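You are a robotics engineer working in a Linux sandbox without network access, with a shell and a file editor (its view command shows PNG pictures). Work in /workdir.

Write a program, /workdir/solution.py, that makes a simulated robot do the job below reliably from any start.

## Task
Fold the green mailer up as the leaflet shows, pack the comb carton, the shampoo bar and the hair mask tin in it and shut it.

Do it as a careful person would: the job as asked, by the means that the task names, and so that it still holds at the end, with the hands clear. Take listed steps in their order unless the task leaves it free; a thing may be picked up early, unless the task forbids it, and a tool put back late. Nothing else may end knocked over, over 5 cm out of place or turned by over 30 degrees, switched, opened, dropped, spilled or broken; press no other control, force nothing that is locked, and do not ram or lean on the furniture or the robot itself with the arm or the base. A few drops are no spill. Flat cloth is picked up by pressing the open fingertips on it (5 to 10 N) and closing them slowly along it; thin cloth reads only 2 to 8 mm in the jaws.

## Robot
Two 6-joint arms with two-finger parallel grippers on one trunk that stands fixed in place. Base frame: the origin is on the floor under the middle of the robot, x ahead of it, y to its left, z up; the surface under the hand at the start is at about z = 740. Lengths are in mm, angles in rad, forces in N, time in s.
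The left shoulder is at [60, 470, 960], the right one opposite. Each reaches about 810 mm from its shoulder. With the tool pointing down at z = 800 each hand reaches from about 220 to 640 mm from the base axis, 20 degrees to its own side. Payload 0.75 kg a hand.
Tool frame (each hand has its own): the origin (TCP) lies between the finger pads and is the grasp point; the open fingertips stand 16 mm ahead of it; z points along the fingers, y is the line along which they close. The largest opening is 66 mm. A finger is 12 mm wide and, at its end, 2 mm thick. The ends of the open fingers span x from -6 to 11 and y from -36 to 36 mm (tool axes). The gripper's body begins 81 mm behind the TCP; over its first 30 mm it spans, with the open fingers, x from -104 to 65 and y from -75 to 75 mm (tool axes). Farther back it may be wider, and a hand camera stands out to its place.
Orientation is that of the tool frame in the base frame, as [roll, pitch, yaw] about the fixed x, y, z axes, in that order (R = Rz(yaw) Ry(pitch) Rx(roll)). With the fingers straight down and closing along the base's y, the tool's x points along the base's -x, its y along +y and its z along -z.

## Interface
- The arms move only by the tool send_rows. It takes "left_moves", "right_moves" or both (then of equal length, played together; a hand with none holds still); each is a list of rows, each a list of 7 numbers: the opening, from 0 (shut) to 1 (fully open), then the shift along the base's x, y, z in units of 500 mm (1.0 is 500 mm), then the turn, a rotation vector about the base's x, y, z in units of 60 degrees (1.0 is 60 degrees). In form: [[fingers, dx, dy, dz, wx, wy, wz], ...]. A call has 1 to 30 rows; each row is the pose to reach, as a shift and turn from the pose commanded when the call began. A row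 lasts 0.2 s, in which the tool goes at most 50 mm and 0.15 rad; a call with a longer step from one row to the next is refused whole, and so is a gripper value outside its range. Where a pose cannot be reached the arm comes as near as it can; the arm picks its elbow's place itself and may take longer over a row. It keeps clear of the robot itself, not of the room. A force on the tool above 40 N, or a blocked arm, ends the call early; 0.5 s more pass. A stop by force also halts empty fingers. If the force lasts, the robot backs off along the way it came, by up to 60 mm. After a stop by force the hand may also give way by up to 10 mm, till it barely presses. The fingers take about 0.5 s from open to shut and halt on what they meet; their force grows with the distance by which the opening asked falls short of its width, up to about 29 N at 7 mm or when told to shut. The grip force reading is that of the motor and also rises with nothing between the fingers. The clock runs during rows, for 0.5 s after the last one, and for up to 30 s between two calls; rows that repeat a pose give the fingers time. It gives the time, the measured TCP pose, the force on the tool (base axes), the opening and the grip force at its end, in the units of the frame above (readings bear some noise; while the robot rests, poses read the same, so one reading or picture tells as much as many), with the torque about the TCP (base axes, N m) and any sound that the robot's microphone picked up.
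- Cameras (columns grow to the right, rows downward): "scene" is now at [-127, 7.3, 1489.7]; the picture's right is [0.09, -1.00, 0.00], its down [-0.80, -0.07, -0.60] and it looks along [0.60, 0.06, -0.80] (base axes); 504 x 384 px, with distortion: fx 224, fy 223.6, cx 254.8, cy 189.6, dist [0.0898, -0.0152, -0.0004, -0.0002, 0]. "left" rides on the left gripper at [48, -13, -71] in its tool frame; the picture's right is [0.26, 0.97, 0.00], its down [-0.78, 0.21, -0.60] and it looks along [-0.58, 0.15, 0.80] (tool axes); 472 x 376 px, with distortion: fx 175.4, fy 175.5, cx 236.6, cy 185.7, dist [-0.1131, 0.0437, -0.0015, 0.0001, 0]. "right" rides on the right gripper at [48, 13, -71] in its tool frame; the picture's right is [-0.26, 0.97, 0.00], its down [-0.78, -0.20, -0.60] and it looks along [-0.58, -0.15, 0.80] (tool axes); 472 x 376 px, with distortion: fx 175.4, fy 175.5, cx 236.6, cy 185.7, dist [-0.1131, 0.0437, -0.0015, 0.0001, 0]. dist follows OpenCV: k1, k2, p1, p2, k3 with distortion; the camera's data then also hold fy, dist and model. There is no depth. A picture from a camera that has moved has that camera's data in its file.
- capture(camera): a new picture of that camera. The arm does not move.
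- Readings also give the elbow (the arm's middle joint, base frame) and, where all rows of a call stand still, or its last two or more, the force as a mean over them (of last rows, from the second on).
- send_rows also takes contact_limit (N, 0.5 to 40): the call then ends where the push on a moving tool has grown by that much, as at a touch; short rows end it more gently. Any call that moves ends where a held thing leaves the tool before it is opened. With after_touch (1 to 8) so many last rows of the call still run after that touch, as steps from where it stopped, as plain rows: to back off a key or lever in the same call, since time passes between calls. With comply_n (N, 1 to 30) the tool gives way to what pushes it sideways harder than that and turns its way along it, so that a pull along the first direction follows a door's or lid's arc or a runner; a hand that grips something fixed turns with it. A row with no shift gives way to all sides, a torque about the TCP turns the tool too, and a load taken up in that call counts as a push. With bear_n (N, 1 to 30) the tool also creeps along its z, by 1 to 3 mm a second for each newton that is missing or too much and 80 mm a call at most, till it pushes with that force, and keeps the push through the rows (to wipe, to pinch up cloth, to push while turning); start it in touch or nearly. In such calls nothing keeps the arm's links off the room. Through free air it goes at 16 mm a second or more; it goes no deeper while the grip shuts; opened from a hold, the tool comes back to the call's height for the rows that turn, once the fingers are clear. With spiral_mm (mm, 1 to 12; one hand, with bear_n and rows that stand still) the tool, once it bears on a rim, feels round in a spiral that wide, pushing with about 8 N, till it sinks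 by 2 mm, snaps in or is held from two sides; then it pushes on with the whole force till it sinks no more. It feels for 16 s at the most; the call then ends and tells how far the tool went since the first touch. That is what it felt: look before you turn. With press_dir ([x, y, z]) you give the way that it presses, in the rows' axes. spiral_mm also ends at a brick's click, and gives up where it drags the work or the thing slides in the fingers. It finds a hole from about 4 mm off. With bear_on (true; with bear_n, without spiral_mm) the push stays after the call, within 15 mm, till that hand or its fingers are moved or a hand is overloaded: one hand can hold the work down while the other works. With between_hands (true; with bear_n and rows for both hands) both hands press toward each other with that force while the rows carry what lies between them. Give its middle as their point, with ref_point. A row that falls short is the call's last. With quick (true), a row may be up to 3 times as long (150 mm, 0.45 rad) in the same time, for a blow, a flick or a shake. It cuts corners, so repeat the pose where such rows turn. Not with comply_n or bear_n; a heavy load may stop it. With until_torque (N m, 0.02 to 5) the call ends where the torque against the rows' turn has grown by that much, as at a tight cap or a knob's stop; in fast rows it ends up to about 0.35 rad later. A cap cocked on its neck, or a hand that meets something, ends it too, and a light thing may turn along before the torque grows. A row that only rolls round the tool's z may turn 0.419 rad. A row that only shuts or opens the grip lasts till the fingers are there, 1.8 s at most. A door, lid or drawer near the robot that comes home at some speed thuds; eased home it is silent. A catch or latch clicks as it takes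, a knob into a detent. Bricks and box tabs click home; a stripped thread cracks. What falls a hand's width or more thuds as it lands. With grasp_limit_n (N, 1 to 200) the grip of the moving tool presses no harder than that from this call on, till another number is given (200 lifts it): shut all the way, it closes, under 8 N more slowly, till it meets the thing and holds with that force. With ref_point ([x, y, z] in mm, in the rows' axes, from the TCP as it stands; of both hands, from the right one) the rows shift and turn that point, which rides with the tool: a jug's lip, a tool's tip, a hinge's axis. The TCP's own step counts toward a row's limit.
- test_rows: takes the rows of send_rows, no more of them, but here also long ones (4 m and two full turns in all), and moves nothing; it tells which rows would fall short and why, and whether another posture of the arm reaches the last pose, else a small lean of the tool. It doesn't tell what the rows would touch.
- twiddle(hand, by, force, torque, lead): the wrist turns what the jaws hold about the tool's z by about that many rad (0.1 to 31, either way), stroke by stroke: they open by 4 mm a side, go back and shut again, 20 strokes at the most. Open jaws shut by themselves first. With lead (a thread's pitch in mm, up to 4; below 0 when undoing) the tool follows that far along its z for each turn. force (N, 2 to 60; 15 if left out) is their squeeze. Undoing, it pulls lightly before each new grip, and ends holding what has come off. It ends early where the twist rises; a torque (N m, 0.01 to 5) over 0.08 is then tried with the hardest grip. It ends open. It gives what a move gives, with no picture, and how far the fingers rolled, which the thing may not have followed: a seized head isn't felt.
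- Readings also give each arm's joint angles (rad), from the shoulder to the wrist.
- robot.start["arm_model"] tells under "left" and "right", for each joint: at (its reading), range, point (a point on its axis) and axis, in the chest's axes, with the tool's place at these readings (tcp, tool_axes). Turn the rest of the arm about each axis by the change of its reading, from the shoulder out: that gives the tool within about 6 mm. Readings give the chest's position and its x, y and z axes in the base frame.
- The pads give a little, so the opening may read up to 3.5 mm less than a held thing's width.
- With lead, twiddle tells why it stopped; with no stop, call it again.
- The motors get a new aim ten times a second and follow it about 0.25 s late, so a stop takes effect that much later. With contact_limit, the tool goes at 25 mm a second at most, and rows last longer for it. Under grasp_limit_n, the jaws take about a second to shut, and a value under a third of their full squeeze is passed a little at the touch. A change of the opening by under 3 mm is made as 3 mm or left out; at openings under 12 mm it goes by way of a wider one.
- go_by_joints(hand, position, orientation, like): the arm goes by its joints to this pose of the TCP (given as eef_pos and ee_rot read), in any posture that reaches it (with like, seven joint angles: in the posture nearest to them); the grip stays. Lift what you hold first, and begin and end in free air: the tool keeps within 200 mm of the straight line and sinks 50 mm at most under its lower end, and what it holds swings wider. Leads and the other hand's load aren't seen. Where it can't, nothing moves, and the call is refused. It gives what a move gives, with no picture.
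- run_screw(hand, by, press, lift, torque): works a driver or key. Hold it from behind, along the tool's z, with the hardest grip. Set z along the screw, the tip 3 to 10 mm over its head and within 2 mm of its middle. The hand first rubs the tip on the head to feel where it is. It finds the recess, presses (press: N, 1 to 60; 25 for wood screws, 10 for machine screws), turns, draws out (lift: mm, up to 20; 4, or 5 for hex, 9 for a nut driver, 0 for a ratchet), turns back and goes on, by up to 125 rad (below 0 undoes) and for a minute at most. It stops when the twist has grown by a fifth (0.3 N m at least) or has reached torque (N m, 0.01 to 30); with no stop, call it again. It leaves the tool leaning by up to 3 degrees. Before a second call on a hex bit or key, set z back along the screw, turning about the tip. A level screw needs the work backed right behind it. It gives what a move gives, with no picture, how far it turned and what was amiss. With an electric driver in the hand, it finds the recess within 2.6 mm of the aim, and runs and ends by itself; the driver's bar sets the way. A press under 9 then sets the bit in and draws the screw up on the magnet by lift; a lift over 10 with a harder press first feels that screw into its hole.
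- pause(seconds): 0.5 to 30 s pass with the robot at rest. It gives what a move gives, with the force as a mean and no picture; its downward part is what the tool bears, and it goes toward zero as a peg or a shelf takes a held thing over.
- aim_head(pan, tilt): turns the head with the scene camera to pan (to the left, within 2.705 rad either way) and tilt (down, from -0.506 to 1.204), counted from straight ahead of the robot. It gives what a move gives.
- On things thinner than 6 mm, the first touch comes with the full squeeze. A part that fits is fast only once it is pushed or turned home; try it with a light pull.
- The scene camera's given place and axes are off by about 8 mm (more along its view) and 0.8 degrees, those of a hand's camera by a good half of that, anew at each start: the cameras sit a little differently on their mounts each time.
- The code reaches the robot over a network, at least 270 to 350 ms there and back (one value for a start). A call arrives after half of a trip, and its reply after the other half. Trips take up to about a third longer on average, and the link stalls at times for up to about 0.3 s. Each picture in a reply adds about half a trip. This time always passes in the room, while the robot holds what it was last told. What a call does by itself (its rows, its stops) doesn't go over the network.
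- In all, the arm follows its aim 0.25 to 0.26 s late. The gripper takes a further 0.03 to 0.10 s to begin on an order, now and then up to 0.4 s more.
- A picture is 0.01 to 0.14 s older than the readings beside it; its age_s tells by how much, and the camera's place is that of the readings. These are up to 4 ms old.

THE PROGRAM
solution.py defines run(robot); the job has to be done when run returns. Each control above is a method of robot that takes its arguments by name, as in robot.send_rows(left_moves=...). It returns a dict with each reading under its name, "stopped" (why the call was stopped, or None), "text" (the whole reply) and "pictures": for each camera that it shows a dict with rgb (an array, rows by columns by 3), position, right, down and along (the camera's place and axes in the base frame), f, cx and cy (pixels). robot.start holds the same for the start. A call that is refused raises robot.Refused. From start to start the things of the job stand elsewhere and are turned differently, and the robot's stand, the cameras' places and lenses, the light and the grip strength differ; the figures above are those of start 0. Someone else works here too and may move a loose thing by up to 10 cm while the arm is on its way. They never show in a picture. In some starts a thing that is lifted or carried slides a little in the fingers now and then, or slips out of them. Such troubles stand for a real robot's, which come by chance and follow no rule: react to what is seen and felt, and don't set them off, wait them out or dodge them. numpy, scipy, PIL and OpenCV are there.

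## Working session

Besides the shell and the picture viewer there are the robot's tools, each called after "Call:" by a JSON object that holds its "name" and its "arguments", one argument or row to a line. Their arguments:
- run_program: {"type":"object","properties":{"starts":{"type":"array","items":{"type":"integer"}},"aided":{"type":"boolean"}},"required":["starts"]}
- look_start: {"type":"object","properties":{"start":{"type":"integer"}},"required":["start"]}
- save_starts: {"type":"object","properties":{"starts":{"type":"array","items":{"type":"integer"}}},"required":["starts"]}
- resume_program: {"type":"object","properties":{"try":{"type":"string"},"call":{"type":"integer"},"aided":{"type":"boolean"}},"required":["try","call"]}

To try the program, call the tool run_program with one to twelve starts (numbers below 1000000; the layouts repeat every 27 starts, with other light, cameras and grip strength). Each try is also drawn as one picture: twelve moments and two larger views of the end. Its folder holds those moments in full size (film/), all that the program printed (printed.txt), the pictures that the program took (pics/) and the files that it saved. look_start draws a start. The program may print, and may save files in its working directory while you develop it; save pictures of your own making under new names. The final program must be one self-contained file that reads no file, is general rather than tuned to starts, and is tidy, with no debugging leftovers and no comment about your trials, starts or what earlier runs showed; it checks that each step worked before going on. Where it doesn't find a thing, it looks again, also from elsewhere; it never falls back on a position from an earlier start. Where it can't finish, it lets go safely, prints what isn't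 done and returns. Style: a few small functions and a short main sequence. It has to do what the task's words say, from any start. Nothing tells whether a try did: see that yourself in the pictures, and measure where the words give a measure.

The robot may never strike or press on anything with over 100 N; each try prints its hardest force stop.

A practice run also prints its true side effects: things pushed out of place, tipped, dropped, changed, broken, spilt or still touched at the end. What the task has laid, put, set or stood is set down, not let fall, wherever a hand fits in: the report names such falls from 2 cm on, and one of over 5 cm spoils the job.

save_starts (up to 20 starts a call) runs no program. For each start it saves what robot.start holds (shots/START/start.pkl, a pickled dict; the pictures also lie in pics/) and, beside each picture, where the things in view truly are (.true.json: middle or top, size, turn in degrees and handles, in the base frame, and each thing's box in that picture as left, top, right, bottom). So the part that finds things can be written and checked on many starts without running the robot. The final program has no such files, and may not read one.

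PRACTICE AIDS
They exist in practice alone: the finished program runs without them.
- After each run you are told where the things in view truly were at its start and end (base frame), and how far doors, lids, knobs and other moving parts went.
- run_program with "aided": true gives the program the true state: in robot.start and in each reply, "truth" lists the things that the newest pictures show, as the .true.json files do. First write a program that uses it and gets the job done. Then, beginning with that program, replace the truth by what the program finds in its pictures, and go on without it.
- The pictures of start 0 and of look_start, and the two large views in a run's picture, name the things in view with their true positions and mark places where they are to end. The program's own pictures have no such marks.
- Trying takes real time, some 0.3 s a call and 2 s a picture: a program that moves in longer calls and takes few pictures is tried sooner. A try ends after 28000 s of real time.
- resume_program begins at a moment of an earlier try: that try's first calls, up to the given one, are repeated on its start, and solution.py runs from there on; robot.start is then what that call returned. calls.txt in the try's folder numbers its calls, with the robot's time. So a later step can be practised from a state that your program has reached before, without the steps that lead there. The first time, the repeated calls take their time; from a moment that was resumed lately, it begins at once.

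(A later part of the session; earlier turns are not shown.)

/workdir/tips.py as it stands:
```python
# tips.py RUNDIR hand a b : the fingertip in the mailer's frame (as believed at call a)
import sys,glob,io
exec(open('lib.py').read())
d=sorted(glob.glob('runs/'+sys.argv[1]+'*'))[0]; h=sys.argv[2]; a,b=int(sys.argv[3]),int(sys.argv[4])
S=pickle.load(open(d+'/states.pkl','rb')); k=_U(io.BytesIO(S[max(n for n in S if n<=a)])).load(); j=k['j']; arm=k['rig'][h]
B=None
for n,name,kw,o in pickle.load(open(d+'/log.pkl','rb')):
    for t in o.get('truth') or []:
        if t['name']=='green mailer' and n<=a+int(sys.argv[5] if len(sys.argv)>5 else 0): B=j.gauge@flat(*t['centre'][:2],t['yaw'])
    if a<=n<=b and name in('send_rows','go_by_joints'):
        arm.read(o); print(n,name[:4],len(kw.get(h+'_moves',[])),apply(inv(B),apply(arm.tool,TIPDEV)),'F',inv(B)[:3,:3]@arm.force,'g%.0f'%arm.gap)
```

Call:
{"name": "run_program", "arguments": {
  "starts": [301,310,311,312,313,314,315,316,317,318],
  "aided": true
}}

```text
start 301: the program ran to its end; ended at 976 s after 326 calls; force stops 0; side effects: none; picture: runs/126_start301/film.png
truly, at the start (base frame, mm): green mailer middle [336.0, -100.0, 741.0], turned -71.0 degrees; comb carton middle [579.0, 148.0, 748.0], turned -115.0 degrees; green mailer inside top [340.0, -98.0, 743.0], turned -71.0 degrees; shampoo bar middle [340.0, 215.0, 750.0], turned 106.0 degrees; hair mask tin middle [505.0, 260.0, 749.0], turned 81.0 degrees; green mailer left inner wall middle [269.0, 95.0, 741.0], turned to 0.0 degrees (shut 90.0, open 0.0); green mailer left wall top middle [281.0, 59.0, 741.0], turned to 0.0 degrees (shut 90.0, open 0.0); green mailer front wall middle [247.0, -131.0, 741.0], turned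 to 0.0 degrees (shut 90.0, open 0.0); green mailer left back ear middle [386.0, 41.0, 741.0], turned to 0.0 degrees (shut 90.0, open 0.0); green mailer left outer wall middle [294.0, 22.0, 741.0], turned to -0.0 degrees (shut 90.0, open 0.0); green mailer left front ear middle [210.0, -20.0, 741.0], turned to -0.0 degrees (shut 90.0, open 0.0); green mailer right front ear middle [287.0, -240.0, 741.0], turned to -0.0 degrees (shut 90.0, open 0.0); green mailer left lid wing middle [478.0, 64.0, 741.0], turned to 0.0 degrees (shut 90.0, open 0.0); green mailer back wall middle [426.0, -69.0, 741.0], turned to -0.0 degrees (shut 90.0, open 0.0); green mailer right outer wall middle [379.0, -222.0, 741.0], turned to -0.0 degrees (shut 90.0, open 0.0); green mailer right wall top middle [391.0, -258.0, 741.0], turned to 0.0 degrees (shut 90.0, open 0.0)
truly, at the end (base frame, mm): green mailer right wall top middle [415.0, -105.0, 813.0], turned to 88.6 degrees (shut 90.0, open 0.0); green mailer right outer wall middle [415.0, -108.0, 777.0], turned to 89.6 degrees (shut 90.0, open 0.0); green mailer left wall top middle [406.0, 75.0, 812.0], turned to 94.3 degrees (shut 90.0, open 0.0); green mailer left outer wall middle [406.0, 79.0, 777.0], turned to 89.6 degrees (shut 90.0, open 0.0); green mailer left inner wall middle [407.0, 71.0, 777.0], turned to 85.1 degrees (shut 90.0, open 0.0); green mailer lid middle [411.0, -15.0, 810.0], turned to 91.3 degrees (shut 90.0, open 0.0); green mailer front wall middle [351.0, -18.0, 777.0], turned to 89.3 degrees (shut 90.0, open 0.0)
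truly, parts that move: green mailer left inner wall turns from 90 (shut) to 0 (open) degrees: 0 at the start, 0 to 109.4 on the way, 85.1 at the end; green mailer left wall top turns from 90 (shut) to 0 (open) degrees: 0 at the start, 0 to 97.9 on the way, 94.3 at the end; green mailer front wall turns from 90 (shut) to 0 (open) degrees: 0 at the start, 0 to 159 on the way, 89.3 at the end; green mailer left back ear turns from 90 (shut) to 0 (open) degrees: 0 at the start, 0 to 105.6 on the way, 89.5 at the end; green mailer left outer wall turns from 90 (shut) to 0 (open) degrees: -0 at the start, -0 to 90.3 on the way, 89.6 at the end; green mailer left front ear turns from 90 (shut) to 0 (open) degrees: -0 at the start, -70 to 122.4 on the way, 89.5 at the end; green mailer right front ear turns from 90 (shut) to 0 (open) degrees: -0 at the start, -70 to 123.8 on the way, 89.5 at the end; green mailer left lid wing turns from 90 (shut) to 0 (open) degrees: 0 at the start, 0 to 172 on the way, 99 at the end

start 310: the program ran to its end; ended at 932 s after 313 calls; force stops 0; side effects: none; picture: runs/126_start310/film.png
truly, at the start (base frame, mm): green mailer middle [300.0, -200.0, 741.0], turned -109.0 degrees; comb carton middle [544.0, -54.0, 748.0], turned 172.0 degrees; green mailer inside top [303.0, -201.0, 743.0], turned -109.0 degrees; shampoo bar middle [401.0, 115.0, 750.0], turned -41.0 degrees; hair mask tin middle [527.0, 161.0, 749.0], turned -67.0 degrees; green mailer left inner wall middle [365.0, -4.0, 741.0], turned to 0.0 degrees (shut 90.0, open 0.0); green mailer left wall top middle [353.0, -41.0, 741.0], turned to 0.0 degrees (shut 90.0, open 0.0); green mailer left outer wall middle [341.0, -77.0, 741.0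], turned to -0.0 degrees (shut 90.0, open 0.0); green mailer left front ear middle [248.0, -60.0, 741.0], turned to -0.0 degrees (shut 90.0, open 0.0); green mailer back wall middle [389.0, -230.0, 741.0], turned to -0.0 degrees (shut 90.0, open 0.0); green mailer left back ear middle [425.0, -119.0, 741.0], turned to 0.0 degrees (shut 90.0, open 0.0); green mailer right back ear middle [351.0, -340.0, 741.0], turned to 0.0 degrees (shut 90.0, open 0.0); green mailer lid middle [477.0, -259.0, 741.0], turned to -0.0 degrees (shut 90.0, open 0.0); green mailer right outer wall middle [258.0, -322.0, 741.0], turned to -0.0 degrees (shut 90.0, open 0.0); green mailer front wall middle [210.0, -170.0, 741.0], turned to 0.0 degrees (shut 90.0, open 0.0); green mailer right lid wing middle [443.0, -362.0, 741.0], turned to 0.0 degrees (shut 90.0, open 0.0)
truly, at the end (base frame, mm): green mailer right wall top middle [411.0, -108.0, 812.0], turned to 90.8 degrees (shut 90.0, open 0.0); green mailer right outer wall middle [411.0, -111.0, 777.0], turned to 89.6 degrees (shut 90.0, open 0.0); green mailer right inner wall middle [411.0, -104.0, 777.0], turned to 88.7 degrees (shut 90.0, open 0.0); green mailer left wall top middle [414.0, 73.0, 812.0], turned to 94.8 degrees (shut 90.0, open 0.0); green mailer left outer wall middle [414.0, 76.0, 777.0], turned to 89.7 degrees (shut 90.0, open 0.0); green mailer lid middle [413.0, -18.0, 810.0], turned to 91.2 degrees (shut 90.0, open 0.0); green mailer front wall middle [353.0, -16.0, 777.0], turned to 89.3 degrees (shut 90.0, open 0.0)
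truly, parts that move: green mailer left inner wall turns from 90 (shut) to 0 (open) degrees: 0 at the start, 0 to 111.1 on the way, 85.4 at the end; green mailer left wall top turns from 90 (shut) to 0 (open) degrees: 0 at the start, 0 to 97.9 on the way, 94.8 at the end; green mailer left outer wall turns from 90 (shut) to 0 (open) degrees: -0 at the start, -0 to 90.3 on the way, 89.7 at the end; green mailer left front ear turns from 90 (shut) to 0 (open) degrees: -0 at the start, -73.2 to 122.8 on the way, 89.5 at the end; green mailer back wall turns from 90 (shut) to 0 (open) degrees: -0 at the start, -0.5 to 92.3 on the way, 91.1 at the end; green mailer left back ear turns from 90 (shut) to 0 (open) degrees: 0 at the start, 0 to 105.6 on the way, 89.5 at the end; green mailer right back ear turns from 90 (shut) to 0 (open) degrees: 0 at the start, 0 to 161.8 on the way, 89.5 at the end; green mailer lid turns from 90 (shut) to 0 (open) degrees: -0 at the start, -3.4 to 91.2 on the way, 91.2 at the end

start 311: the program ran to its end; ended at 1012 s after 318 calls; force stops 0; side effects: none; picture: runs/126_start311/film.png
truly, at the start (base frame, mm): green mailer middle [395.0, -198.0, 741.0], turned -115.0 degrees; comb carton middle [409.0, 223.0, 748.0], turned 167.0 degrees; green mailer inside top [399.0, -200.0, 743.0], turned -115.0 degrees; shampoo bar middle [312.0, 139.0, 750.0], turned -13.0 degrees; hair mask tin middle [516.0, 130.0, 749.0], turned -156.0 degrees; green mailer front wall middle [310.0, -159.0, 741.0], turned to 0.0 degrees (shut 90.0, open 0.0); green mailer left front ear middle [359.0, -54.0, 741.0], turned to -0.0 degrees (shut 90.0, open 0.0); green mailer left inner wall middle [481.0, -11.0, 741.0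], turned to 0.0 degrees (shut 90.0, open 0.0); green mailer right front ear middle [262.0, -265.0, 741.0], turned to -0.0 degrees (shut 90.0, open 0.0); green mailer left wall top middle [465.0, -46.0, 741.0], turned to 0.0 degrees (shut 90.0, open 0.0); green mailer right outer wall middle [341.0, -315.0, 741.0], turned to -0.0 degrees (shut 90.0, open 0.0); green mailer left outer wall middle [449.0, -81.0, 741.0], turned to -0.0 degrees (shut 90.0, open 0.0); green mailer right wall top middle [325.0, -351.0, 741.0], turned to 0.0 degrees (shut 90.0, open 0.0); green mailer back wall middle [481.0, -238.0, 741.0], turned to -0.0 degrees (shut 90.0, open 0.0); green mailer right back ear middle [431.0, -343.0, 741.0], turned to 0.0 degrees (shut 90.0, open 0.0); green mailer right inner wall middle [309.0, -385.0, 741.0], turned to 0.0 degrees (shut 90.0, open 0.0)
truly, at the end (base frame, mm): green mailer right wall top middle [414.0, -108.0, 813.0], turned to 89.8 degrees (shut 90.0, open 0.0); green mailer right outer wall middle [414.0, -111.0, 777.0], turned to 89.6 degrees (shut 90.0, open 0.0); green mailer left wall top middle [409.0, 73.0, 812.0], turned to 94.1 degrees (shut 90.0, open 0.0); green mailer left outer wall middle [409.0, 76.0, 777.0], turned to 89.6 degrees (shut 90.0, open 0.0); green mailer lid middle [412.0, -17.0, 810.0], turned to 91.2 degrees (shut 90.0, open 0.0); green mailer front wall middle [352.0, -19.0, 777.0], turned to 89.3 degrees (shut 90.0, open 0.0)
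truly, parts that move: green mailer front wall turns from 90 (shut) to 0 (open) degrees: 0 at the start, 0 to 159.2 on the way, 89.3 at the end; green mailer left front ear turns from 90 (shut) to 0 (open) degrees: -0 at the start, -70.7 to 127.2 on the way, 89.5 at the end; green mailer left inner wall turns from 90 (shut) to 0 (open) degrees: 0 at the start, 0 to 107.3 on the way, 85.3 at the end; green mailer right front ear turns from 90 (shut) to 0 (open) degrees: -0 at the start, -70.7 to 123.4 on the way, 89.5 at the end; green mailer left wall top turns from 90 (shut) to 0 (open) degrees: 0 at the start, 0 to 98.4 on the way, 94.1 at the end; green mailer right outer wall turns from 90 (shut) to 0 (open) degrees: -0 at the start, -0 to 90.3 on the way, 89.6 at the end; green mailer left outer wall turns from 90 (shut) to 0 (open) degrees: -0 at the start, -0.6 to 90.3 on the way, 89.6 at the end; green mailer right wall top turns from 90 (shut) to 0 (open) degrees: 0 at the start, 0 to 96.1 on the way, 89.8 at the end

start 312: the program ran to its end; ended at 995 s after 339 calls; force stops 0; side effects: none; picture: runs/126_start312/film.png
truly, at the start (base frame, mm): green mailer middle [319.0, -130.0, 741.0], turned -63.0 degrees; comb carton middle [566.0, 238.0, 748.0], turned -43.0 degrees; green mailer inside top [323.0, -128.0, 743.0], turned -63.0 degrees; shampoo bar middle [293.0, 233.0, 750.0], turned 2.0 degrees; hair mask tin middle [386.0, 181.0, 749.0], turned -169.0 degrees; green mailer left back ear middle [349.0, 16.0, 741.0], turned to 0.0 degrees (shut 90.0, open 0.0); green mailer left outer wall middle [260.0, -15.0, 741.0], turned to -0.0 degrees (shut 90.0, open 0.0); green mailer left inner wall middle [225.0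, 53.0, 741.0], turned to 0.0 degrees (shut 90.0, open 0.0); green mailer front wall middle [235.0, -173.0, 741.0], turned to 0.0 degrees (shut 90.0, open 0.0); green mailer left front ear middle [183.0, -69.0, 741.0], turned to -0.0 degrees (shut 90.0, open 0.0); green mailer left lid wing middle [436.0, 52.0, 741.0], turned to 0.0 degrees (shut 90.0, open 0.0); green mailer left wall top middle [242.0, 19.0, 741.0], turned to 0.0 degrees (shut 90.0, open 0.0); green mailer back wall middle [403.0, -87.0, 741.0], turned to -0.0 degrees (shut 90.0, open 0.0); green mailer right outer wall middle [378.0, -245.0, 741.0], turned to -0.0 degrees (shut 90.0, open 0.0); green mailer right front ear middle [290.0, -276.0, 741.0], turned to -0.0 degrees (shut 90.0, open 0.0); green mailer right back ear middle [455.0, -191.0, 741.0], turned to 0.0 degrees (shut 90.0, open 0.0)
truly, at the end (base frame, mm): green mailer right wall top middle [428.0, -104.0, 812.0], turned to 90.9 degrees (shut 90.0, open 0.0); green mailer right outer wall middle [429.0, -108.0, 777.0], turned to 89.6 degrees (shut 90.0, open 0.0); green mailer left wall top middle [412.0, 75.0, 813.0], turned to 89.0 degrees (shut 90.0, open 0.0); green mailer right inner wall middle [428.0, -101.0, 777.0], turned to 88.5 degrees (shut 90.0, open 0.0); green mailer left outer wall middle [412.0, 79.0, 777.0], turned to 89.6 degrees (shut 90.0, open 0.0); green mailer left inner wall middle [413.0, 72.0, 778.0], turned to 90.5 degrees (shut 90.0, open 0.0); green mailer lid middle [420.0, -14.0, 810.0], turned to 91.2 degrees (shut 90.0, open 0.0); green mailer front wall middle [361.0, -20.0, 777.0], turned to 89.3 degrees (shut 90.0, open 0.0); green mailer tuck flap middle [364.0, -20.0, 776.0], turned to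 88.4 degrees (shut 90.0, open 0.0)
truly, parts that move: green mailer left back ear turns from 90 (shut) to 0 (open) degrees: 0 at the start, 0 to 101 on the way, 89.5 at the end; green mailer left outer wall turns from 90 (shut) to 0 (open) degrees: -0 at the start, -0 to 90.3 on the way, 89.6 at the end; green mailer left inner wall turns from 90 (shut) to 0 (open) degrees: 0 at the start, 0 to 107.4 on the way, 90.5 at the end; green mailer front wall turns from 90 (shut) to 0 (open) degrees: 0 at the start, 0 to 151.4 on the way, 89.3 at the end; green mailer left front ear turns from 90 (shut) to 0 (open) degrees: -0 at the start, -43 to 123 on the way, 89.5 at the end; green mailer left lid wing turns from 90 (shut) to 0 (open) degrees: 0 at the start, 0 to 172 on the way, 98.7 at the end; green mailer left wall top turns from 90 (shut) to 0 (open) degrees: 0 at the start, 0 to 97.9 on the way, 89 at the end; green mailer back wall turns from 90 (shut) to 0 (open) degrees: -0 at the start, -0.6 to 92.4 on the way, 91.1 at the end

start 313: the program ran to its end; ended at 949 s after 317 calls; force stops 0; side effects: none; picture: runs/126_start313/film.png
truly, at the start (base frame, mm): green mailer middle [312.0, -93.0, 741.0], turned -67.0 degrees; comb carton middle [424.0, 240.0, 748.0], turned -109.0 degrees; green mailer inside top [315.0, -92.0, 743.0], turned -67.0 degrees; shampoo bar middle [603.0, 223.0, 750.0], turned -158.0 degrees; hair mask tin middle [333.0, 206.0, 749.0], turned 160.0 degrees; green mailer back wall middle [399.0, -56.0, 741.0], turned to -0.0 degrees (shut 90.0, open 0.0); green mailer right outer wall middle [363.0, -212.0, 741.0], turned to -0.0 degrees (shut 90.0, open 0.0); green mailer front wall middle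 [225.0, -131.0, 741.0], turned to 0.0 degrees (shut 90.0, open 0.0); green mailer right back ear middle [443.0, -164.0, 741.0], turned to 0.0 degrees (shut 90.0, open 0.0); green mailer left lid wing middle [441.0, 80.0, 741.0], turned to 0.0 degrees (shut 90.0, open 0.0); green mailer right front ear middle [272.0, -237.0, 741.0], turned to -0.0 degrees (shut 90.0, open 0.0); green mailer right wall top middle [378.0, -248.0, 741.0], turned to 0.0 degrees (shut 90.0, open 0.0); green mailer left back ear middle [351.0, 50.0, 741.0], turned to 0.0 degrees (shut 90.0, open 0.0); green mailer left outer wall middle [261.0, 25.0, 741.0], turned to -0.0 degrees (shut 90.0, open 0.0); green mailer left inner wall middle [230.0, 96.0, 741.0], turned to 0.0 degrees (shut 90.0, open 0.0); green mailer left wall top middle [245.0, 61.0, 741.0], turned to 0.0 degrees (shut 90.0, open 0.0)
truly, at the end (base frame, mm): green mailer right wall top middle [414.0, -112.0, 812.0], turned to 91.0 degrees (shut 90.0, open 0.0); green mailer right outer wall middle [414.0, -115.0, 777.0], turned to 89.6 degrees (shut 90.0, open 0.0); green mailer left wall top middle [406.0, 68.0, 812.0], turned to 93.6 degrees (shut 90.0, open 0.0); green mailer left outer wall middle [406.0, 72.0, 777.0], turned to 89.6 degrees (shut 90.0, open 0.0); green mailer left inner wall middle [406.0, 65.0, 777.0], turned to 85.8 degrees (shut 90.0, open 0.0); green mailer lid middle [410.0, -22.0, 810.0], turned to 91.2 degrees (shut 90.0, open 0.0); green mailer front wall middle [351.0, -24.0, 777.0], turned to 89.3 degrees (shut 90.0, open 0.0)
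truly, parts that move: green mailer back wall turns from 90 (shut) to 0 (open) degrees: -0 at the start, -0.4 to 92.3 on the way, 91.1 at the end; green mailer right outer wall turns from 90 (shut) to 0 (open) degrees: -0 at the start, -0 to 90.3 on the way, 89.6 at the end; green mailer front wall turns from 90 (shut) to 0 (open) degrees: 0 at the start, 0 to 159 on the way, 89.3 at the end; green mailer right back ear turns from 90 (shut) to 0 (open) degrees: 0 at the start, 0 to 161.6 on the way, 89.5 at the end; green mailer left lid wing turns from 90 (shut) to 0 (open) degrees: 0 at the start, 0 to 172 on the way, 98.8 at the end; green mailer right front ear turns from 90 (shut) to 0 (open) degrees: -0 at the start, -70 to 122.6 on the way, 89.5 at the end; green mailer right wall top turns from 90 (shut) to 0 (open) degrees: 0 at the start, 0 to 97.6 on the way, 91 at the end; green mailer left back ear turns from 90 (shut) to 0 (open) degrees: 0 at the start, 0 to 104.8 on the way, 89.5 at the end

start 314: the program ran to its end; ended at 963 s after 315 calls; force stops 1, the hardest at 51 N; side effects: none; picture: runs/126_start314/film.png
truly, at the start (base frame, mm): green mailer middle [290.0, -83.0, 741.0], turned -103.0 degrees; comb carton middle [592.0, 120.0, 748.0], turned 5.0 degrees; green mailer inside top [293.0, -84.0, 743.0], turned -103.0 degrees; shampoo bar middle [332.0, 210.0, 750.0], turned -171.0 degrees; hair mask tin middle [489.0, 219.0, 749.0], turned 0.0 degrees; green mailer left inner wall middle [336.0, 118.0, 741.0], turned to 0.0 degrees (shut 90.0, open 0.0); green mailer left wall top middle [327.0, 81.0, 741.0], turned to 0.0 degrees (shut 90.0, open 0.0); green mailer left outer wall middle [319.0,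 43.0, 741.0], turned to -0.0 degrees (shut 90.0, open 0.0); green mailer left back ear middle [407.0, 10.0, 741.0], turned to 0.0 degrees (shut 90.0, open 0.0); green mailer left front ear middle [225.0, 52.0, 741.0], turned to -0.0 degrees (shut 90.0, open 0.0); green mailer left lid wing middle [497.0, -19.0, 741.0], turned to 0.0 degrees (shut 90.0, open 0.0); green mailer front wall middle [198.0, -61.0, 741.0], turned to 0.0 degrees (shut 90.0, open 0.0); green mailer back wall middle [382.0, -104.0, 741.0], turned to -0.0 degrees (shut 90.0, open 0.0); green mailer right outer wall middle [260.0, -208.0, 741.0], turned to -0.0 degrees (shut 90.0, open 0.0); green mailer right front ear middle [172.0, -175.0, 741.0], turned to -0.0 degrees (shut 90.0, open 0.0); green mailer right back ear middle [354.0, -217.0, 741.0], turned to 0.0 degrees (shut 90.0, open 0.0)
truly, at the end (base frame, mm): green mailer right wall top middle [417.0, -105.0, 813.0], turned to 90.2 degrees (shut 90.0, open 0.0); green mailer right outer wall middle [417.0, -108.0, 777.0], turned to 89.6 degrees (shut 90.0, open 0.0); green mailer left wall top middle [416.0, 76.0, 813.0], turned to 90.1 degrees (shut 90.0, open 0.0); green mailer left outer wall middle [416.0, 79.0, 777.0], turned to 89.6 degrees (shut 90.0, open 0.0); green mailer left inner wall middle [416.0, 72.0, 778.0], turned to 89.3 degrees (shut 90.0, open 0.0); green mailer lid middle [416.0, -15.0, 810.0], turned to 91.2 degrees (shut 90.0, open 0.0); green mailer front wall middle [357.0, -15.0, 777.0], turned to 89.3 degrees (shut 90.0, open 0.0)
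truly, parts that move: green mailer left inner wall turns from 90 (shut) to 0 (open) degrees: 0 at the start, 0 to 111.2 on the way, 89.3 at the end; green mailer left wall top turns from 90 (shut) to 0 (open) degrees: 0 at the start, 0 to 98.1 on the way, 90.1 at the end; green mailer left outer wall turns from 90 (shut) to 0 (open) degrees: -0 at the start, -0 to 90.4 on the way, 89.6 at the end; green mailer left back ear turns from 90 (shut) to 0 (open) degrees: 0 at the start, 0 to 108.8 on the way, 89.5 at the end; green mailer left front ear turns from 90 (shut) to 0 (open) degrees: -0 at the start, -71.3 to 123.6 on the way, 89.5 at the end; green mailer left lid wing turns from 90 (shut) to 0 (open) degrees: 0 at the start, 0 to 172 on the way, 99.4 at the end; green mailer front wall turns from 90 (shut) to 0 (open) degrees: 0 at the start, 0 to 159.4 on the way, 89.3 at the end; green mailer back wall turns from 90 (shut) to 0 (open) degrees: -0 at the start, -0.6 to 92.3 on the way, 91.1 at the end

start 315: the program ran to its end; ended at 944 s after 303 calls; force stops 0; side effects: none; picture: runs/126_start315/film.png
truly, at the start (base frame, mm): green mailer middle [289.0, -91.0, 741.0], turned -72.0 degrees; comb carton middle [525.0, 113.0, 748.0], turned -7.0 degrees; green mailer inside top [292.0, -90.0, 743.0], turned -72.0 degrees; shampoo bar middle [459.0, 200.0, 750.0], turned 132.0 degrees; hair mask tin middle [367.0, 179.0, 749.0], turned 91.0 degrees; green mailer back wall middle [378.0, -61.0, 741.0], turned to -0.0 degrees (shut 90.0, open 0.0); green mailer right back ear middle [414.0, -172.0, 741.0], turned to 0.0 degrees (shut 90.0, open 0.0); green mailer right outer wall middle [329.0, -214.0, 741.0], turned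 to -0.0 degrees (shut 90.0, open 0.0); green mailer front wall middle [199.0, -121.0, 741.0], turned to 0.0 degrees (shut 90.0, open 0.0); green mailer left back ear middle [340.0, 48.0, 741.0], turned to 0.0 degrees (shut 90.0, open 0.0); green mailer lid middle [466.0, -32.0, 741.0], turned to -0.0 degrees (shut 90.0, open 0.0); green mailer right wall top middle [341.0, -251.0, 741.0], turned to 0.0 degrees (shut 90.0, open 0.0); green mailer left outer wall middle [248.0, 31.0, 741.0], turned to -0.0 degrees (shut 90.0, open 0.0); green mailer right front ear middle [237.0, -231.0, 741.0], turned to -0.0 degrees (shut 90.0, open 0.0); green mailer right lid wing middle [501.0, -135.0, 741.0], turned to 0.0 degrees (shut 90.0, open 0.0); green mailer left inner wall middle [224.0, 104.0, 741.0], turned to 0.0 degrees (shut 90.0, open 0.0)
truly, at the end (base frame, mm): green mailer right wall top middle [408.0, -107.0, 813.0], turned to 89.6 degrees (shut 90.0, open 0.0); green mailer right outer wall middle [408.0, -111.0, 777.0], turned to 89.6 degrees (shut 90.0, open 0.0); green mailer left wall top middle [403.0, 73.0, 812.0], turned to 94.8 degrees (shut 90.0, open 0.0); green mailer right inner wall middle [408.0, -104.0, 778.0], turned to 89.8 degrees (shut 90.0, open 0.0); green mailer left outer wall middle [403.0, 76.0, 777.0], turned to 89.7 degrees (shut 90.0, open 0.0); green mailer left inner wall middle [403.0, 70.0, 777.0], turned to 85.4 degrees (shut 90.0, open 0.0); green mailer lid middle [406.0, -17.0, 810.0], turned to 91.2 degrees (shut 90.0, open 0.0); green mailer front wall middle [346.0, -19.0, 777.0], turned to 89.3 degrees (shut 90.0, open 0.0)
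truly, parts that move: green mailer back wall turns from 90 (shut) to 0 (open) degrees: -0 at the start, -0.4 to 92.4 on the way, 91.1 at the end; green mailer right back ear turns from 90 (shut) to 0 (open) degrees: 0 at the start, 0 to 161 on the way, 89.5 at the end; green mailer right outer wall turns from 90 (shut) to 0 (open) degrees: -0 at the start, -0 to 90.3 on the way, 89.6 at the end; green mailer front wall turns from 90 (shut) to 0 (open) degrees: 0 at the start, 0 to 159.1 on the way, 89.3 at the end; green mailer left back ear turns from 90 (shut) to 0 (open) degrees: 0 at the start, 0 to 106.6 on the way, 89.5 at the end; green mailer lid turns from 90 (shut) to 0 (open) degrees: -0 at the start, -3.4 to 91.2 on the way, 91.2 at the end; green mailer right wall top turns from 90 (shut) to 0 (open) degrees: 0 at the start, 0 to 95.4 on the way, 89.6 at the end; green mailer left outer wall turns from 90 (shut) to 0 (open) degrees: -0 at the start, -0.3 to 90.3 on the way, 89.7 at the end

start 316: the program ran to its end; ended at 924 s after 312 calls; force stops 0; side effects: none; picture: runs/126_start316/film.png
truly, at the start (base frame, mm): green mailer middle [269.0, -62.0, 741.0], turned -91.0 degrees; comb carton middle [595.0, 198.0, 748.0], turned -150.0 degrees; green mailer inside top [273.0, -62.0, 743.0], turned -91.0 degrees; shampoo bar middle [368.0, 247.0, 750.0], turned -87.0 degrees; hair mask tin middle [466.0, 175.0, 749.0], turned -77.0 degrees; green mailer back wall middle [364.0, -63.0, 741.0], turned to -0.0 degrees (shut 90.0, open 0.0); green mailer front wall middle [175.0, -61.0, 741.0], turned to -0.0 degrees (shut 90.0, open 0.0); green mailer left outer wall middle [271.0, 67.0, 741.0], turned to -0.0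 degrees (shut 90.0, open 0.0); green mailer left back ear middle [364.0, 53.0, 741.0], turned to 0.0 degrees (shut 90.0, open 0.0); green mailer right outer wall middle [267.0, -191.0, 741.0], turned to -0.0 degrees (shut 90.0, open 0.0); green mailer left front ear middle [177.0, 56.0, 741.0], turned to -0.0 degrees (shut 90.0, open 0.0); green mailer right back ear middle [360.0, -179.0, 741.0], turned to 0.0 degrees (shut 90.0, open 0.0); green mailer left wall top middle [271.0, 106.0, 741.0], turned to 0.0 degrees (shut 90.0, open 0.0); green mailer right front ear middle [174.0, -177.0, 741.0], turned to -0.0 degrees (shut 90.0, open 0.0); green mailer lid middle [456.0, -64.0, 741.0], turned to -0.0 degrees (shut 90.0, open 0.0); green mailer left inner wall middle [272.0, 144.0, 741.0], turned to 0.0 degrees (shut 90.0, open 0.0)
truly, at the end (base frame, mm): green mailer right wall top middle [423.0, -117.0, 812.0], turned to 92.5 degrees (shut 90.0, open 0.0); green mailer right outer wall middle [423.0, -120.0, 777.0], turned to 89.6 degrees (shut 90.0, open 0.0); green mailer right inner wall middle [423.0, -113.0, 777.0], turned to 86.9 degrees (shut 90.0, open 0.0); green mailer left wall top middle [421.0, 63.0, 812.0], turned to 94.0 degrees (shut 90.0, open 0.0); green mailer left outer wall middle [421.0, 67.0, 777.0], turned to 89.6 degrees (shut 90.0, open 0.0); green mailer lid middle [422.0, -27.0, 810.0], turned to 91.3 degrees (shut 90.0, open 0.0); green mailer front wall middle [362.0, -28.0, 777.0], turned to 89.3 degrees (shut 90.0, open 0.0)
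truly, parts that move: green mailer back wall turns from 90 (shut) to 0 (open) degrees: -0 at the start, -0.6 to 92.3 on the way, 91 at the end; green mailer front wall turns from 90 (shut) to 0 (open) degrees: -0 at the start, -0 to 159 on the way, 89.3 at the end; green mailer left outer wall turns from 90 (shut) to 0 (open) degrees: -0 at the start, -0 to 90.3 on the way, 89.6 at the end; green mailer left back ear turns from 90 (shut) to 0 (open) degrees: 0 at the start, 0 to 106.7 on the way, 89.5 at the end; green mailer right outer wall turns from 90 (shut) to 0 (open) degrees: -0 at the start, -0 to 90.3 on the way, 89.6 at the end; green mailer left front ear turns from 90 (shut) to 0 (open) degrees: -0 at the start, -70.1 to 123.5 on the way, 89.5 at the end; green mailer right back ear turns from 90 (shut) to 0 (open) degrees: 0 at the start, 0 to 161.7 on the way, 89.5 at the end; green mailer left wall top turns from 90 (shut) to 0 (open) degrees: 0 at the start, 0 to 98 on the way, 94 at the end

start 317: the program ran to its end; ended at 985 s after 321 calls; force stops 0; side effects: none; picture: runs/126_start317/film.png
truly, at the start (base frame, mm): green mailer middle [360.0, -157.0, 741.0], turned -111.0 degrees; comb carton middle [654.0, 185.0, 748.0], turned 157.0 degrees; green mailer inside top [363.0, -159.0, 743.0], turned -111.0 degrees; shampoo bar middle [408.0, 214.0, 750.0], turned -66.0 degrees; hair mask tin middle [491.0, 164.0, 749.0], turned 4.0 degrees; green mailer front wall middle [272.0, -124.0, 741.0], turned to 0.0 degrees (shut 90.0, open 0.0); green mailer left front ear middle [315.0, -15.0, 741.0], turned to -0.0 degrees (shut 90.0, open 0.0); green mailer left inner wall middle [434.0, 35.0, 741.0], turned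 to 0.0 degrees (shut 90.0, open 0.0); green mailer left wall top middle [420.0, -1.0, 741.0], turned to 0.0 degrees (shut 90.0, open 0.0); green mailer left outer wall middle [406.0, -37.0, 741.0], turned to -0.0 degrees (shut 90.0, open 0.0); green mailer right front ear middle [231.0, -232.0, 741.0], turned to -0.0 degrees (shut 90.0, open 0.0); green mailer right outer wall middle [313.0, -278.0, 741.0], turned to -0.0 degrees (shut 90.0, open 0.0); green mailer back wall middle [448.0, -191.0, 741.0], turned to -0.0 degrees (shut 90.0, open 0.0); green mailer left back ear middle [489.0, -82.0, 741.0], turned to 0.0 degrees (shut 90.0, open 0.0); green mailer right wall top middle [299.0, -314.0, 741.0], turned to 0.0 degrees (shut 90.0, open 0.0); green mailer right back ear middle [405.0, -300.0, 741.0], turned to 0.0 degrees (shut 90.0, open 0.0)
truly, at the end (base frame, mm): green mailer right wall top middle [414.0, -104.0, 813.0], turned to 90.0 degrees (shut 90.0, open 0.0); green mailer right outer wall middle [415.0, -108.0, 777.0], turned to 89.6 degrees (shut 90.0, open 0.0); green mailer left wall top middle [404.0, 76.0, 812.0], turned to 94.0 degrees (shut 90.0, open 0.0); green mailer left outer wall middle [404.0, 79.0, 777.0], turned to 89.6 degrees (shut 90.0, open 0.0); green mailer left inner wall middle [404.0, 72.0, 777.0], turned to 85.4 degrees (shut 90.0, open 0.0); green mailer lid middle [410.0, -14.0, 810.0], turned to 91.2 degrees (shut 90.0, open 0.0); green mailer front wall middle [350.0, -18.0, 777.0], turned to 89.3 degrees (shut 90.0, open 0.0)
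truly, parts that move: green mailer front wall turns from 90 (shut) to 0 (open) degrees: 0 at the start, 0 to 159.3 on the way, 89.3 at the end; green mailer left front ear turns from 90 (shut) to 0 (open) degrees: -0 at the start, -71.1 to 126.4 on the way, 89.5 at the end; green mailer left inner wall turns from 90 (shut) to 0 (open) degrees: 0 at the start, 0 to 111.6 on the way, 85.4 at the end; green mailer left wall top turns from 90 (shut) to 0 (open) degrees: 0 at the start, 0 to 98 on the way, 94 at the end; green mailer left outer wall turns from 90 (shut) to 0 (open) degrees: -0 at the start, -0 to 90.3 on the way, 89.6 at the end; green mailer right front ear turns from 90 (shut) to 0 (open) degrees: -0 at the start, -71.1 to 124 on the way, 89.5 at the end; green mailer right outer wall turns from 90 (shut) to 0 (open) degrees: -0 at the start, -0 to 90.3 on the way, 89.6 at the end; green mailer back wall turns from 90 (shut) to 0 (open) degrees: -0 at the start, -0.6 to 92.3 on the way, 91.1 at the end

start 318: the program ran to its end; ended at 949 s after 310 calls; force stops 0; side effects: none; picture: runs/126_start318/film.png
truly, at the start (base frame, mm): green mailer middle [357.0, -160.0, 741.0], turned -104.0 degrees; comb carton middle [633.0, 69.0, 748.0], turned -169.0 degrees; green mailer inside top [361.0, -161.0, 743.0], turned -104.0 degrees; shampoo bar middle [479.0, 189.0, 750.0], turned -168.0 degrees; hair mask tin middle [510.0, 90.0, 749.0], turned -63.0 degrees; green mailer back wall middle [449.0, -183.0, 741.0], turned to -0.0 degrees (shut 90.0, open 0.0); green mailer front wall middle [266.0, -138.0, 741.0], turned to 0.0 degrees (shut 90.0, open 0.0); green mailer right outer wall middle [327.0, -286.0, 741.0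], turned to -0.0 degrees (shut 90.0, open 0.0); green mailer right back ear middle [420.0, -296.0, 741.0], turned to 0.0 degrees (shut 90.0, open 0.0); green mailer left outer wall middle [388.0, -35.0, 741.0], turned to -0.0 degrees (shut 90.0, open 0.0); green mailer left back ear middle [476.0, -69.0, 741.0], turned to 0.0 degrees (shut 90.0, open 0.0); green mailer right front ear middle [239.0, -251.0, 741.0], turned to -0.0 degrees (shut 90.0, open 0.0); green mailer right wall top middle [317.0, -323.0, 741.0], turned to 0.0 degrees (shut 90.0, open 0.0); green mailer lid middle [539.0, -205.0, 741.0], turned to -0.0 degrees (shut 90.0, open 0.0); green mailer left front ear middle [295.0, -25.0, 741.0], turned to -0.0 degrees (shut 90.0, open 0.0); green mailer left wall top middle [397.0, 3.0, 741.0], turned to 0.0 degrees (shut 90.0, open 0.0)
truly, at the end (base frame, mm): green mailer right wall top middle [414.0, -98.0, 813.0], turned to 89.3 degrees (shut 90.0, open 0.0); green mailer right outer wall middle [415.0, -101.0, 777.0], turned to 89.6 degrees (shut 90.0, open 0.0); green mailer left wall top middle [403.0, 82.0, 812.0], turned to 94.5 degrees (shut 90.0, open 0.0); green mailer right inner wall middle [414.0, -94.0, 778.0], turned to 90.1 degrees (shut 90.0, open 0.0); green mailer left outer wall middle [403.0, 85.0, 777.0], turned to 89.6 degrees (shut 90.0, open 0.0); green mailer left inner wall middle [403.0, 78.0, 777.0], turned to 85.0 degrees (shut 90.0, open 0.0); green mailer lid middle [409.0, -8.0, 810.0], turned to 91.2 degrees (shut 90.0, open 0.0); green mailer front wall middle [349.0, -12.0, 777.0], turned to 89.3 degrees (shut 90.0, open 0.0)
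truly, parts that move: green mailer back wall turns from 90 (shut) to 0 (open) degrees: -0 at the start, -0.5 to 92.3 on the way, 91.1 at the end; green mailer front wall turns from 90 (shut) to 0 (open) degrees: 0 at the start, 0 to 158.8 on the way, 89.3 at the end; green mailer right outer wall turns from 90 (shut) to 0 (open) degrees: -0 at the start, -0.1 to 90.3 on the way, 89.6 at the end; green mailer right back ear turns from 90 (shut) to 0 (open) degrees: 0 at the start, 0 to 159.3 on the way, 89.5 at the end; green mailer left outer wall turns from 90 (shut) to 0 (open) degrees: -0 at the start, -0 to 90.3 on the way, 89.6 at the end; green mailer left back ear turns from 90 (shut) to 0 (open) degrees: 0 at the start, 0 to 102.6 on the way, 89.5 at the end; green mailer right front ear turns from 90 (shut) to 0 (open) degrees: -0 at the start, -69.5 to 123.2 on the way, 89.5 at the end; green mailer right wall top turns from 90 (shut) to 0 (open) degrees: 0 at the start, 0 to 97.5 on the way, 89.3 at the end
```

```bash
cd /workdir && cp final_v2.py solution.py; python3 an.py | grep -v "^ *$" | cut -c1-420; for d in runs/126_*; do echo $d $(grep -E "^(held|steered)" $d/out.txt | sed -E 's/ R tuck.*//; s/ +/ /g'); done
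```

```text
126_start301 ph:_ ph:21 rfw:70 rfw:92 fbe:105/86 fls:81/90 diw:87/67/_ {177 mv3 fit0.48 err2} ls:80/_ fbe:89/87 diw:_/80/69 ls:80/80 ps:80/80 ps:80/89 hd:-1/62/99/99 comb[1 -8 11] t0 sham[0 -5 29] t0 hair[0 -2 48] t0 e:91/_/89/_/94/88/99/99 975s clicks ['173', '173', '221', '221'] 
126_start310 M:look_round/r/0.01 
  [66] comb carton NOT SEEN
  [67] comb carton NOT SEEN
   ph:_ ph:20 rfw:71 rfw:92 fbe:104/87 fls:82/92 diw:87/69/_ {173 mv1 fit0.45 err2} ls:81/_ fbe:89/90 diw:_/82/67 ls:82/80 ps:82/80 ps:82/91 {268 mv2 fit0.61 err5} {284 mv4 fit0.57 err6} hd:-1/62/98/98 comb[0 -8 11] t0 sham[0 -4 29] t0 hair[-3 -2 48] t0 e:91/88/89/_/94/90/_/98 930s clicks ['166', '166', '212', '212'] 
126_start311 ph:_ ph:20 rfw:73 rfw:92 fbe:101/89 fls:81/91 diw:86/67/_ {174 mv4 fit0.47 err1} ls:80/_ fbe:89/90 diw:_/82/71 ls:82/80 ps:82/80 ps:82/89 hd:-1/63/99/99 comb[-3 -8 11] t0 sham[-1 -2 29] t0 hair[-2 -4 48] t0 e:91/_/89/_/94/89/98/99 1010s clicks ['170', '170', '216', '216'] 
126_start312 ph:_ ph:17 rfw:66 rfw:90 fbe:100/86 fls:82/90 M:curl_side/l/0.09 diw:_/63/_ {189 mv1 fit0.48 err2} ls:82/_ fbe:89/90 diw:_/83/66 ls:83/81 ps:83/81 ps:83/90 hd:-1/63/98/98 comb[-1 -13 11] t0 sham[1 -5 29] t0 hair[0 -4 48] t0 e:91/88/89/_/89/90/98/98 993s clicks ['185', '185', '231', '231'] 
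126_start313 ph:_ ph:15 rfw:71 rfw:92 fbe:104/87 fls:81/91 diw:87/65/_ ls:80/_ fbe:89/90 diw:_/81/68 ls:81/80 ps:81/80 ps:81/91 hd:-1/62/98/98 comb[2 -9 11] t0 sham[2 -4 29] t0 hair[2 -5 48] t0 e:91/_/89/_/93/91/98/98 947s clicks ['170', '170', '213', '213'] 
126_start314 ph:_ ph:_ 
  FALSE peel_handle
   ph:_ ph:21 rfw:71 rfw:92 fbe:100/89 fls:81/90 diw:85/70/_ ls:81/_ fbe:89/86 diw:_/83/72 ls:83/80 ps:83/80 ps:83/90 hd:_/63/99/98 comb[0 -6 11] t0 sham[0 0 29] t0 hair[0 0 48] t0 e:91/_/89/_/90/90/99/98 960s clicks ['173', '173', '216', '216'] ['fold_wing left@290', 'shut_lid@294', 'hold_down@294', 'press_lid@306'] [96] ['stops so far: 1, the hardest at 51 N', 'stopped in row 2 (right hand): the force on the tool p
126_start315 ph:_ ph:15 rfw:71 rfw:92 fbe:105/88 fls:81/91 {154 mv13 fit0.77 err1} diw:85/65/_ ls:80/_ fbe:89/90 diw:_/81/69 ls:81/80 ps:81/80 ps:81/89 hd:-1/63/99/98 comb[2 -8 11] t0 sham[-1 -4 29] t0 hair[0 -3 48] t0 e:91/_/89/_/94/89/99/98 942s clicks ['162', '162', '205', '205'] 
126_start316 ph:_ ph:20 rfw:69 rfw:92 fbe:102/90 fls:81/89 diw:88/68/_ {173 mv1 fit0.46 err1} ls:80/_ fbe:89/90 diw:_/82/74 {216 mv0 fit0.48 err2} ls:82/79 ps:82/79 ps:82/93 hd:-1/63/98/98 comb[0 -8 11] t0 sham[0 -2 29] t0 hair[-1 0 48] t0 {308 mv4 fit0.58 err5} e:91/_/89/_/94/92/98/98 923s clicks ['169', '169', '212', '212'] 
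126_start317 ph:_ ph:18 rfw:71 rfw:92 fbe:101/90 fls:81/91 diw:86/68/_ ls:80/_ fbe:89/88 diw:_/81/71 ls:82/80 ps:82/80 ps:82/90 hd:-1/62/99/98 comb[-1 -10 11] t0 sham[0 -5 29] t0 hair[0 -4 48] t0 e:91/_/89/_/94/90/99/98 983s clicks ['175', '175', '221', '221'] 
126_start318 ph:_ ph:19 rfw:71 rfw:92 fbe:101/87 fls:82/92 diw:88/65/_ ls:81/_ fbe:89/89 diw:_/82/70 ls:82/80 ps:82/80 ps:82/90 hd:-1/62/98/98 comb[-1 -8 11] t0 sham[-2 -4 29] t0 hair[-3 -3 48] t0 e:91/_/89/_/94/89/98/98 947s clicks ['168', '168', '211', '211'] 
runs/126_start301 held lid -1 tuck 62 end( 6,217) box[0. 0. 0.] t1 L[-80 -32 76] F[ 7 8 16] steered lid 70 tuck104 end(-56, 48) box[-4.1 5.9 2. ] t0 L[-77 -36 75] F[ 0 1 14]
runs/126_start310 held lid -1 tuck 63 end( 5,217) box[0. 0. 0.] t0 L[-79 -31 76] F[ 6 5 19] steered lid 66 tuck105 end(-56, 56) box[-1.1 2. 1. ] t0 L[-79 -31 76] F[ 2 0 11]
runs/126_start311 held lid -1 tuck 64 end( 5,216) box[0. 0. 0.] t0 L[-80 -32 76] F[ 5 4 20] steered lid 70 tuck104 end(-56, 49) box[-2.1 4. 2. ] t0 L[-81 -33 76] F[ 1 3 14]
runs/126_start312 held lid -1 tuck 63 end( 5,216) box[0. 0. 0.] t0 L[-82 -31 76] F[ 2 4 21] steered lid 68 tuck104 end(-56, 52) box[-1.8 6.1 3. ] t0 L[-82 -34 76] F[ 0 1 14]
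runs/126_start313 held lid -1 tuck 62 end( 6,217) box[0. 0. 0.] t1 L[-81 -32 75] F[ 4 1 21] steered lid 68 tuck105 end(-55, 52) box[-2. 4. 2.] t0 L[-79 -34 75] F[ 2 1 13]
runs/126_start314 held lid -0 tuck 64 end( 3,215) box[0. 0. 0.] t0 L[-78 -33 79] F[ 0 -3 26] steered lid 67 tuck105 end(-56, 54) box[-0. 2. 1.] t0 L[-78 -33 78] F[-2 -1 16]
runs/126_start315 held lid -1 tuck 64 end( 5,216) box[0. 0. 0.] t0 L[-80 -32 75] F[ 5 5 19] steered lid 68 tuck105 end(-56, 53) box[-1. 4. 2.] t0 L[-80 -33 75] F[ 1 1 13]
runs/126_start316 held lid -1 tuck 64 end( 5,216) box[0. 0. 0.] t0 L[-79 -31 76] F[ 6 4 20] steered lid 69 tuck104 end(-56, 51) box[-3.1 3.9 2. ] t0 L[-78 -32 76] F[ 3 0 12]
runs/126_start317 held lid -1 tuck 63 end( 6,217) box[0. 0. 0.] t0 L[-81 -34 76] F[ 3 2 20] steered lid 69 tuck104 end(-56, 51) box[-0.9 2. 1. ] t0 L[-81 -35 76] F[ 1 -1 14]
runs/126_start318 held lid -1 tuck 62 end( 6,217) box[0. 0. 0.] t1 L[-81 -32 75] F[ 5 5 16] steered lid 68 tuck105 end(-56, 52) box[-2.9 3.1 2. ] t0 L[-80 -32 75] F[ 4 2 11]
```

```bash
cd /workdir && cmp solution.py final_v2.py && grep -n -A14 ">> peel_handle" runs/126_start314/out.txt | head -22 | cut -c1-210; python3 tips.py 126_start314 right 93 103 2>&1 | cut -c1-120; echo; grep -A1 ">> peel_handle" runs/126_start315/out.txt
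```

```text
15:>> peel_handle
16-KEPT at call 91
17-   [94] moved [ 6.8  3.6 -0.1] fit0.86 err[ 0.7  3.2 -0.1]
18-[94 245s] peel_handle box[289, -89, 742] -103 t0 |  | r [109  84  29] e[0 0 0] F[-8 -8  6] g60
19-   [102] moved [-5.7  1.9  0.1] fit0.85 err[1.7 2.6 0. ] rbe 1(0)
20-[102 261s] peel_handle box[293, -83, 741] -103 t0 |  | r [120  86  68] e[0 0 0] F[12 14 -5] g44
21-FALSE peel_handle
22:>> peel_handle
23-KEPT at call 102
24-   [105] moved [-0.6  0.2 -0. ] fit0.81 err[ 1.1  2.8 -0. ]
25-[105 264s] peel_handle box[293, -83, 741] -103 t0 |  | r [118  87  31] e[0 0 0] F[11 10 -6] g60
26-   [110] moved [-3.   1.6  0. ] fit0.80 err[1.4 3.2 0. ] rbe 21(21)
27-[110 276s] peel_handle box[295, -80, 742] -103 t0 | rbe21 | r [116  88  68] e[-2  1  0] F[12 13 -4] g56
28->> take_handle
29-KEPT at call 110
30-   [115] moved [-0.3 -1.9  0.5] fit0.80 err[-0.7  2.  -0.4]
31-[115 293s] raise_walls box[370, -47, 742] -141 t0 | lbe1 rbe89 | r [92 89 38] e[ 0  0 -1] F[ -9 -10   4] g2
32->> under_front_wall
33-KEPT at call 115
34-   [122] moved [ 1.5  0.9 -0.6] fit0.89 err[-3.   1.1 -0. ] F 12(11) rbe 57(60)
35-[122 315s] under_front_wall box[373, -52, 741] -142 t0 | F10 lbe1 rbe59 lw1 | l [ -14 -110   18] e[ 0  1 -2] F[ 3 -2 -4] g40 | r [-11  26   5] e[ 3 -1  3] F[-6 -7 26] g0
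36->> raise_front_wall
95 send 6 [114.2  89.6   7.4] F [-3.1 -1.8 37.5] g60
96 send 23 [116.4  89.6   7.6] F [ 1.  -0.3  4. ] g56
97 go_b 0 [116.3  89.6   7.6] F [-0.9  0.6  3. ] g56
98 go_b 0 [116.5  89.7   7.6] F [ 1.2  0.6 -2.3] g56
99 send 28 [108.2  91.2  19.2] F [22.2 -8.4 19.6] g38
100 send 8 [114.7  91.3  67.9] F [-15.9   8.1  -5. ] g44
103 send 8 [112.4  92.9  31.3] F [-12.    8.4  -6.3] g60

>> peel_handle
KEPT at call 91
```

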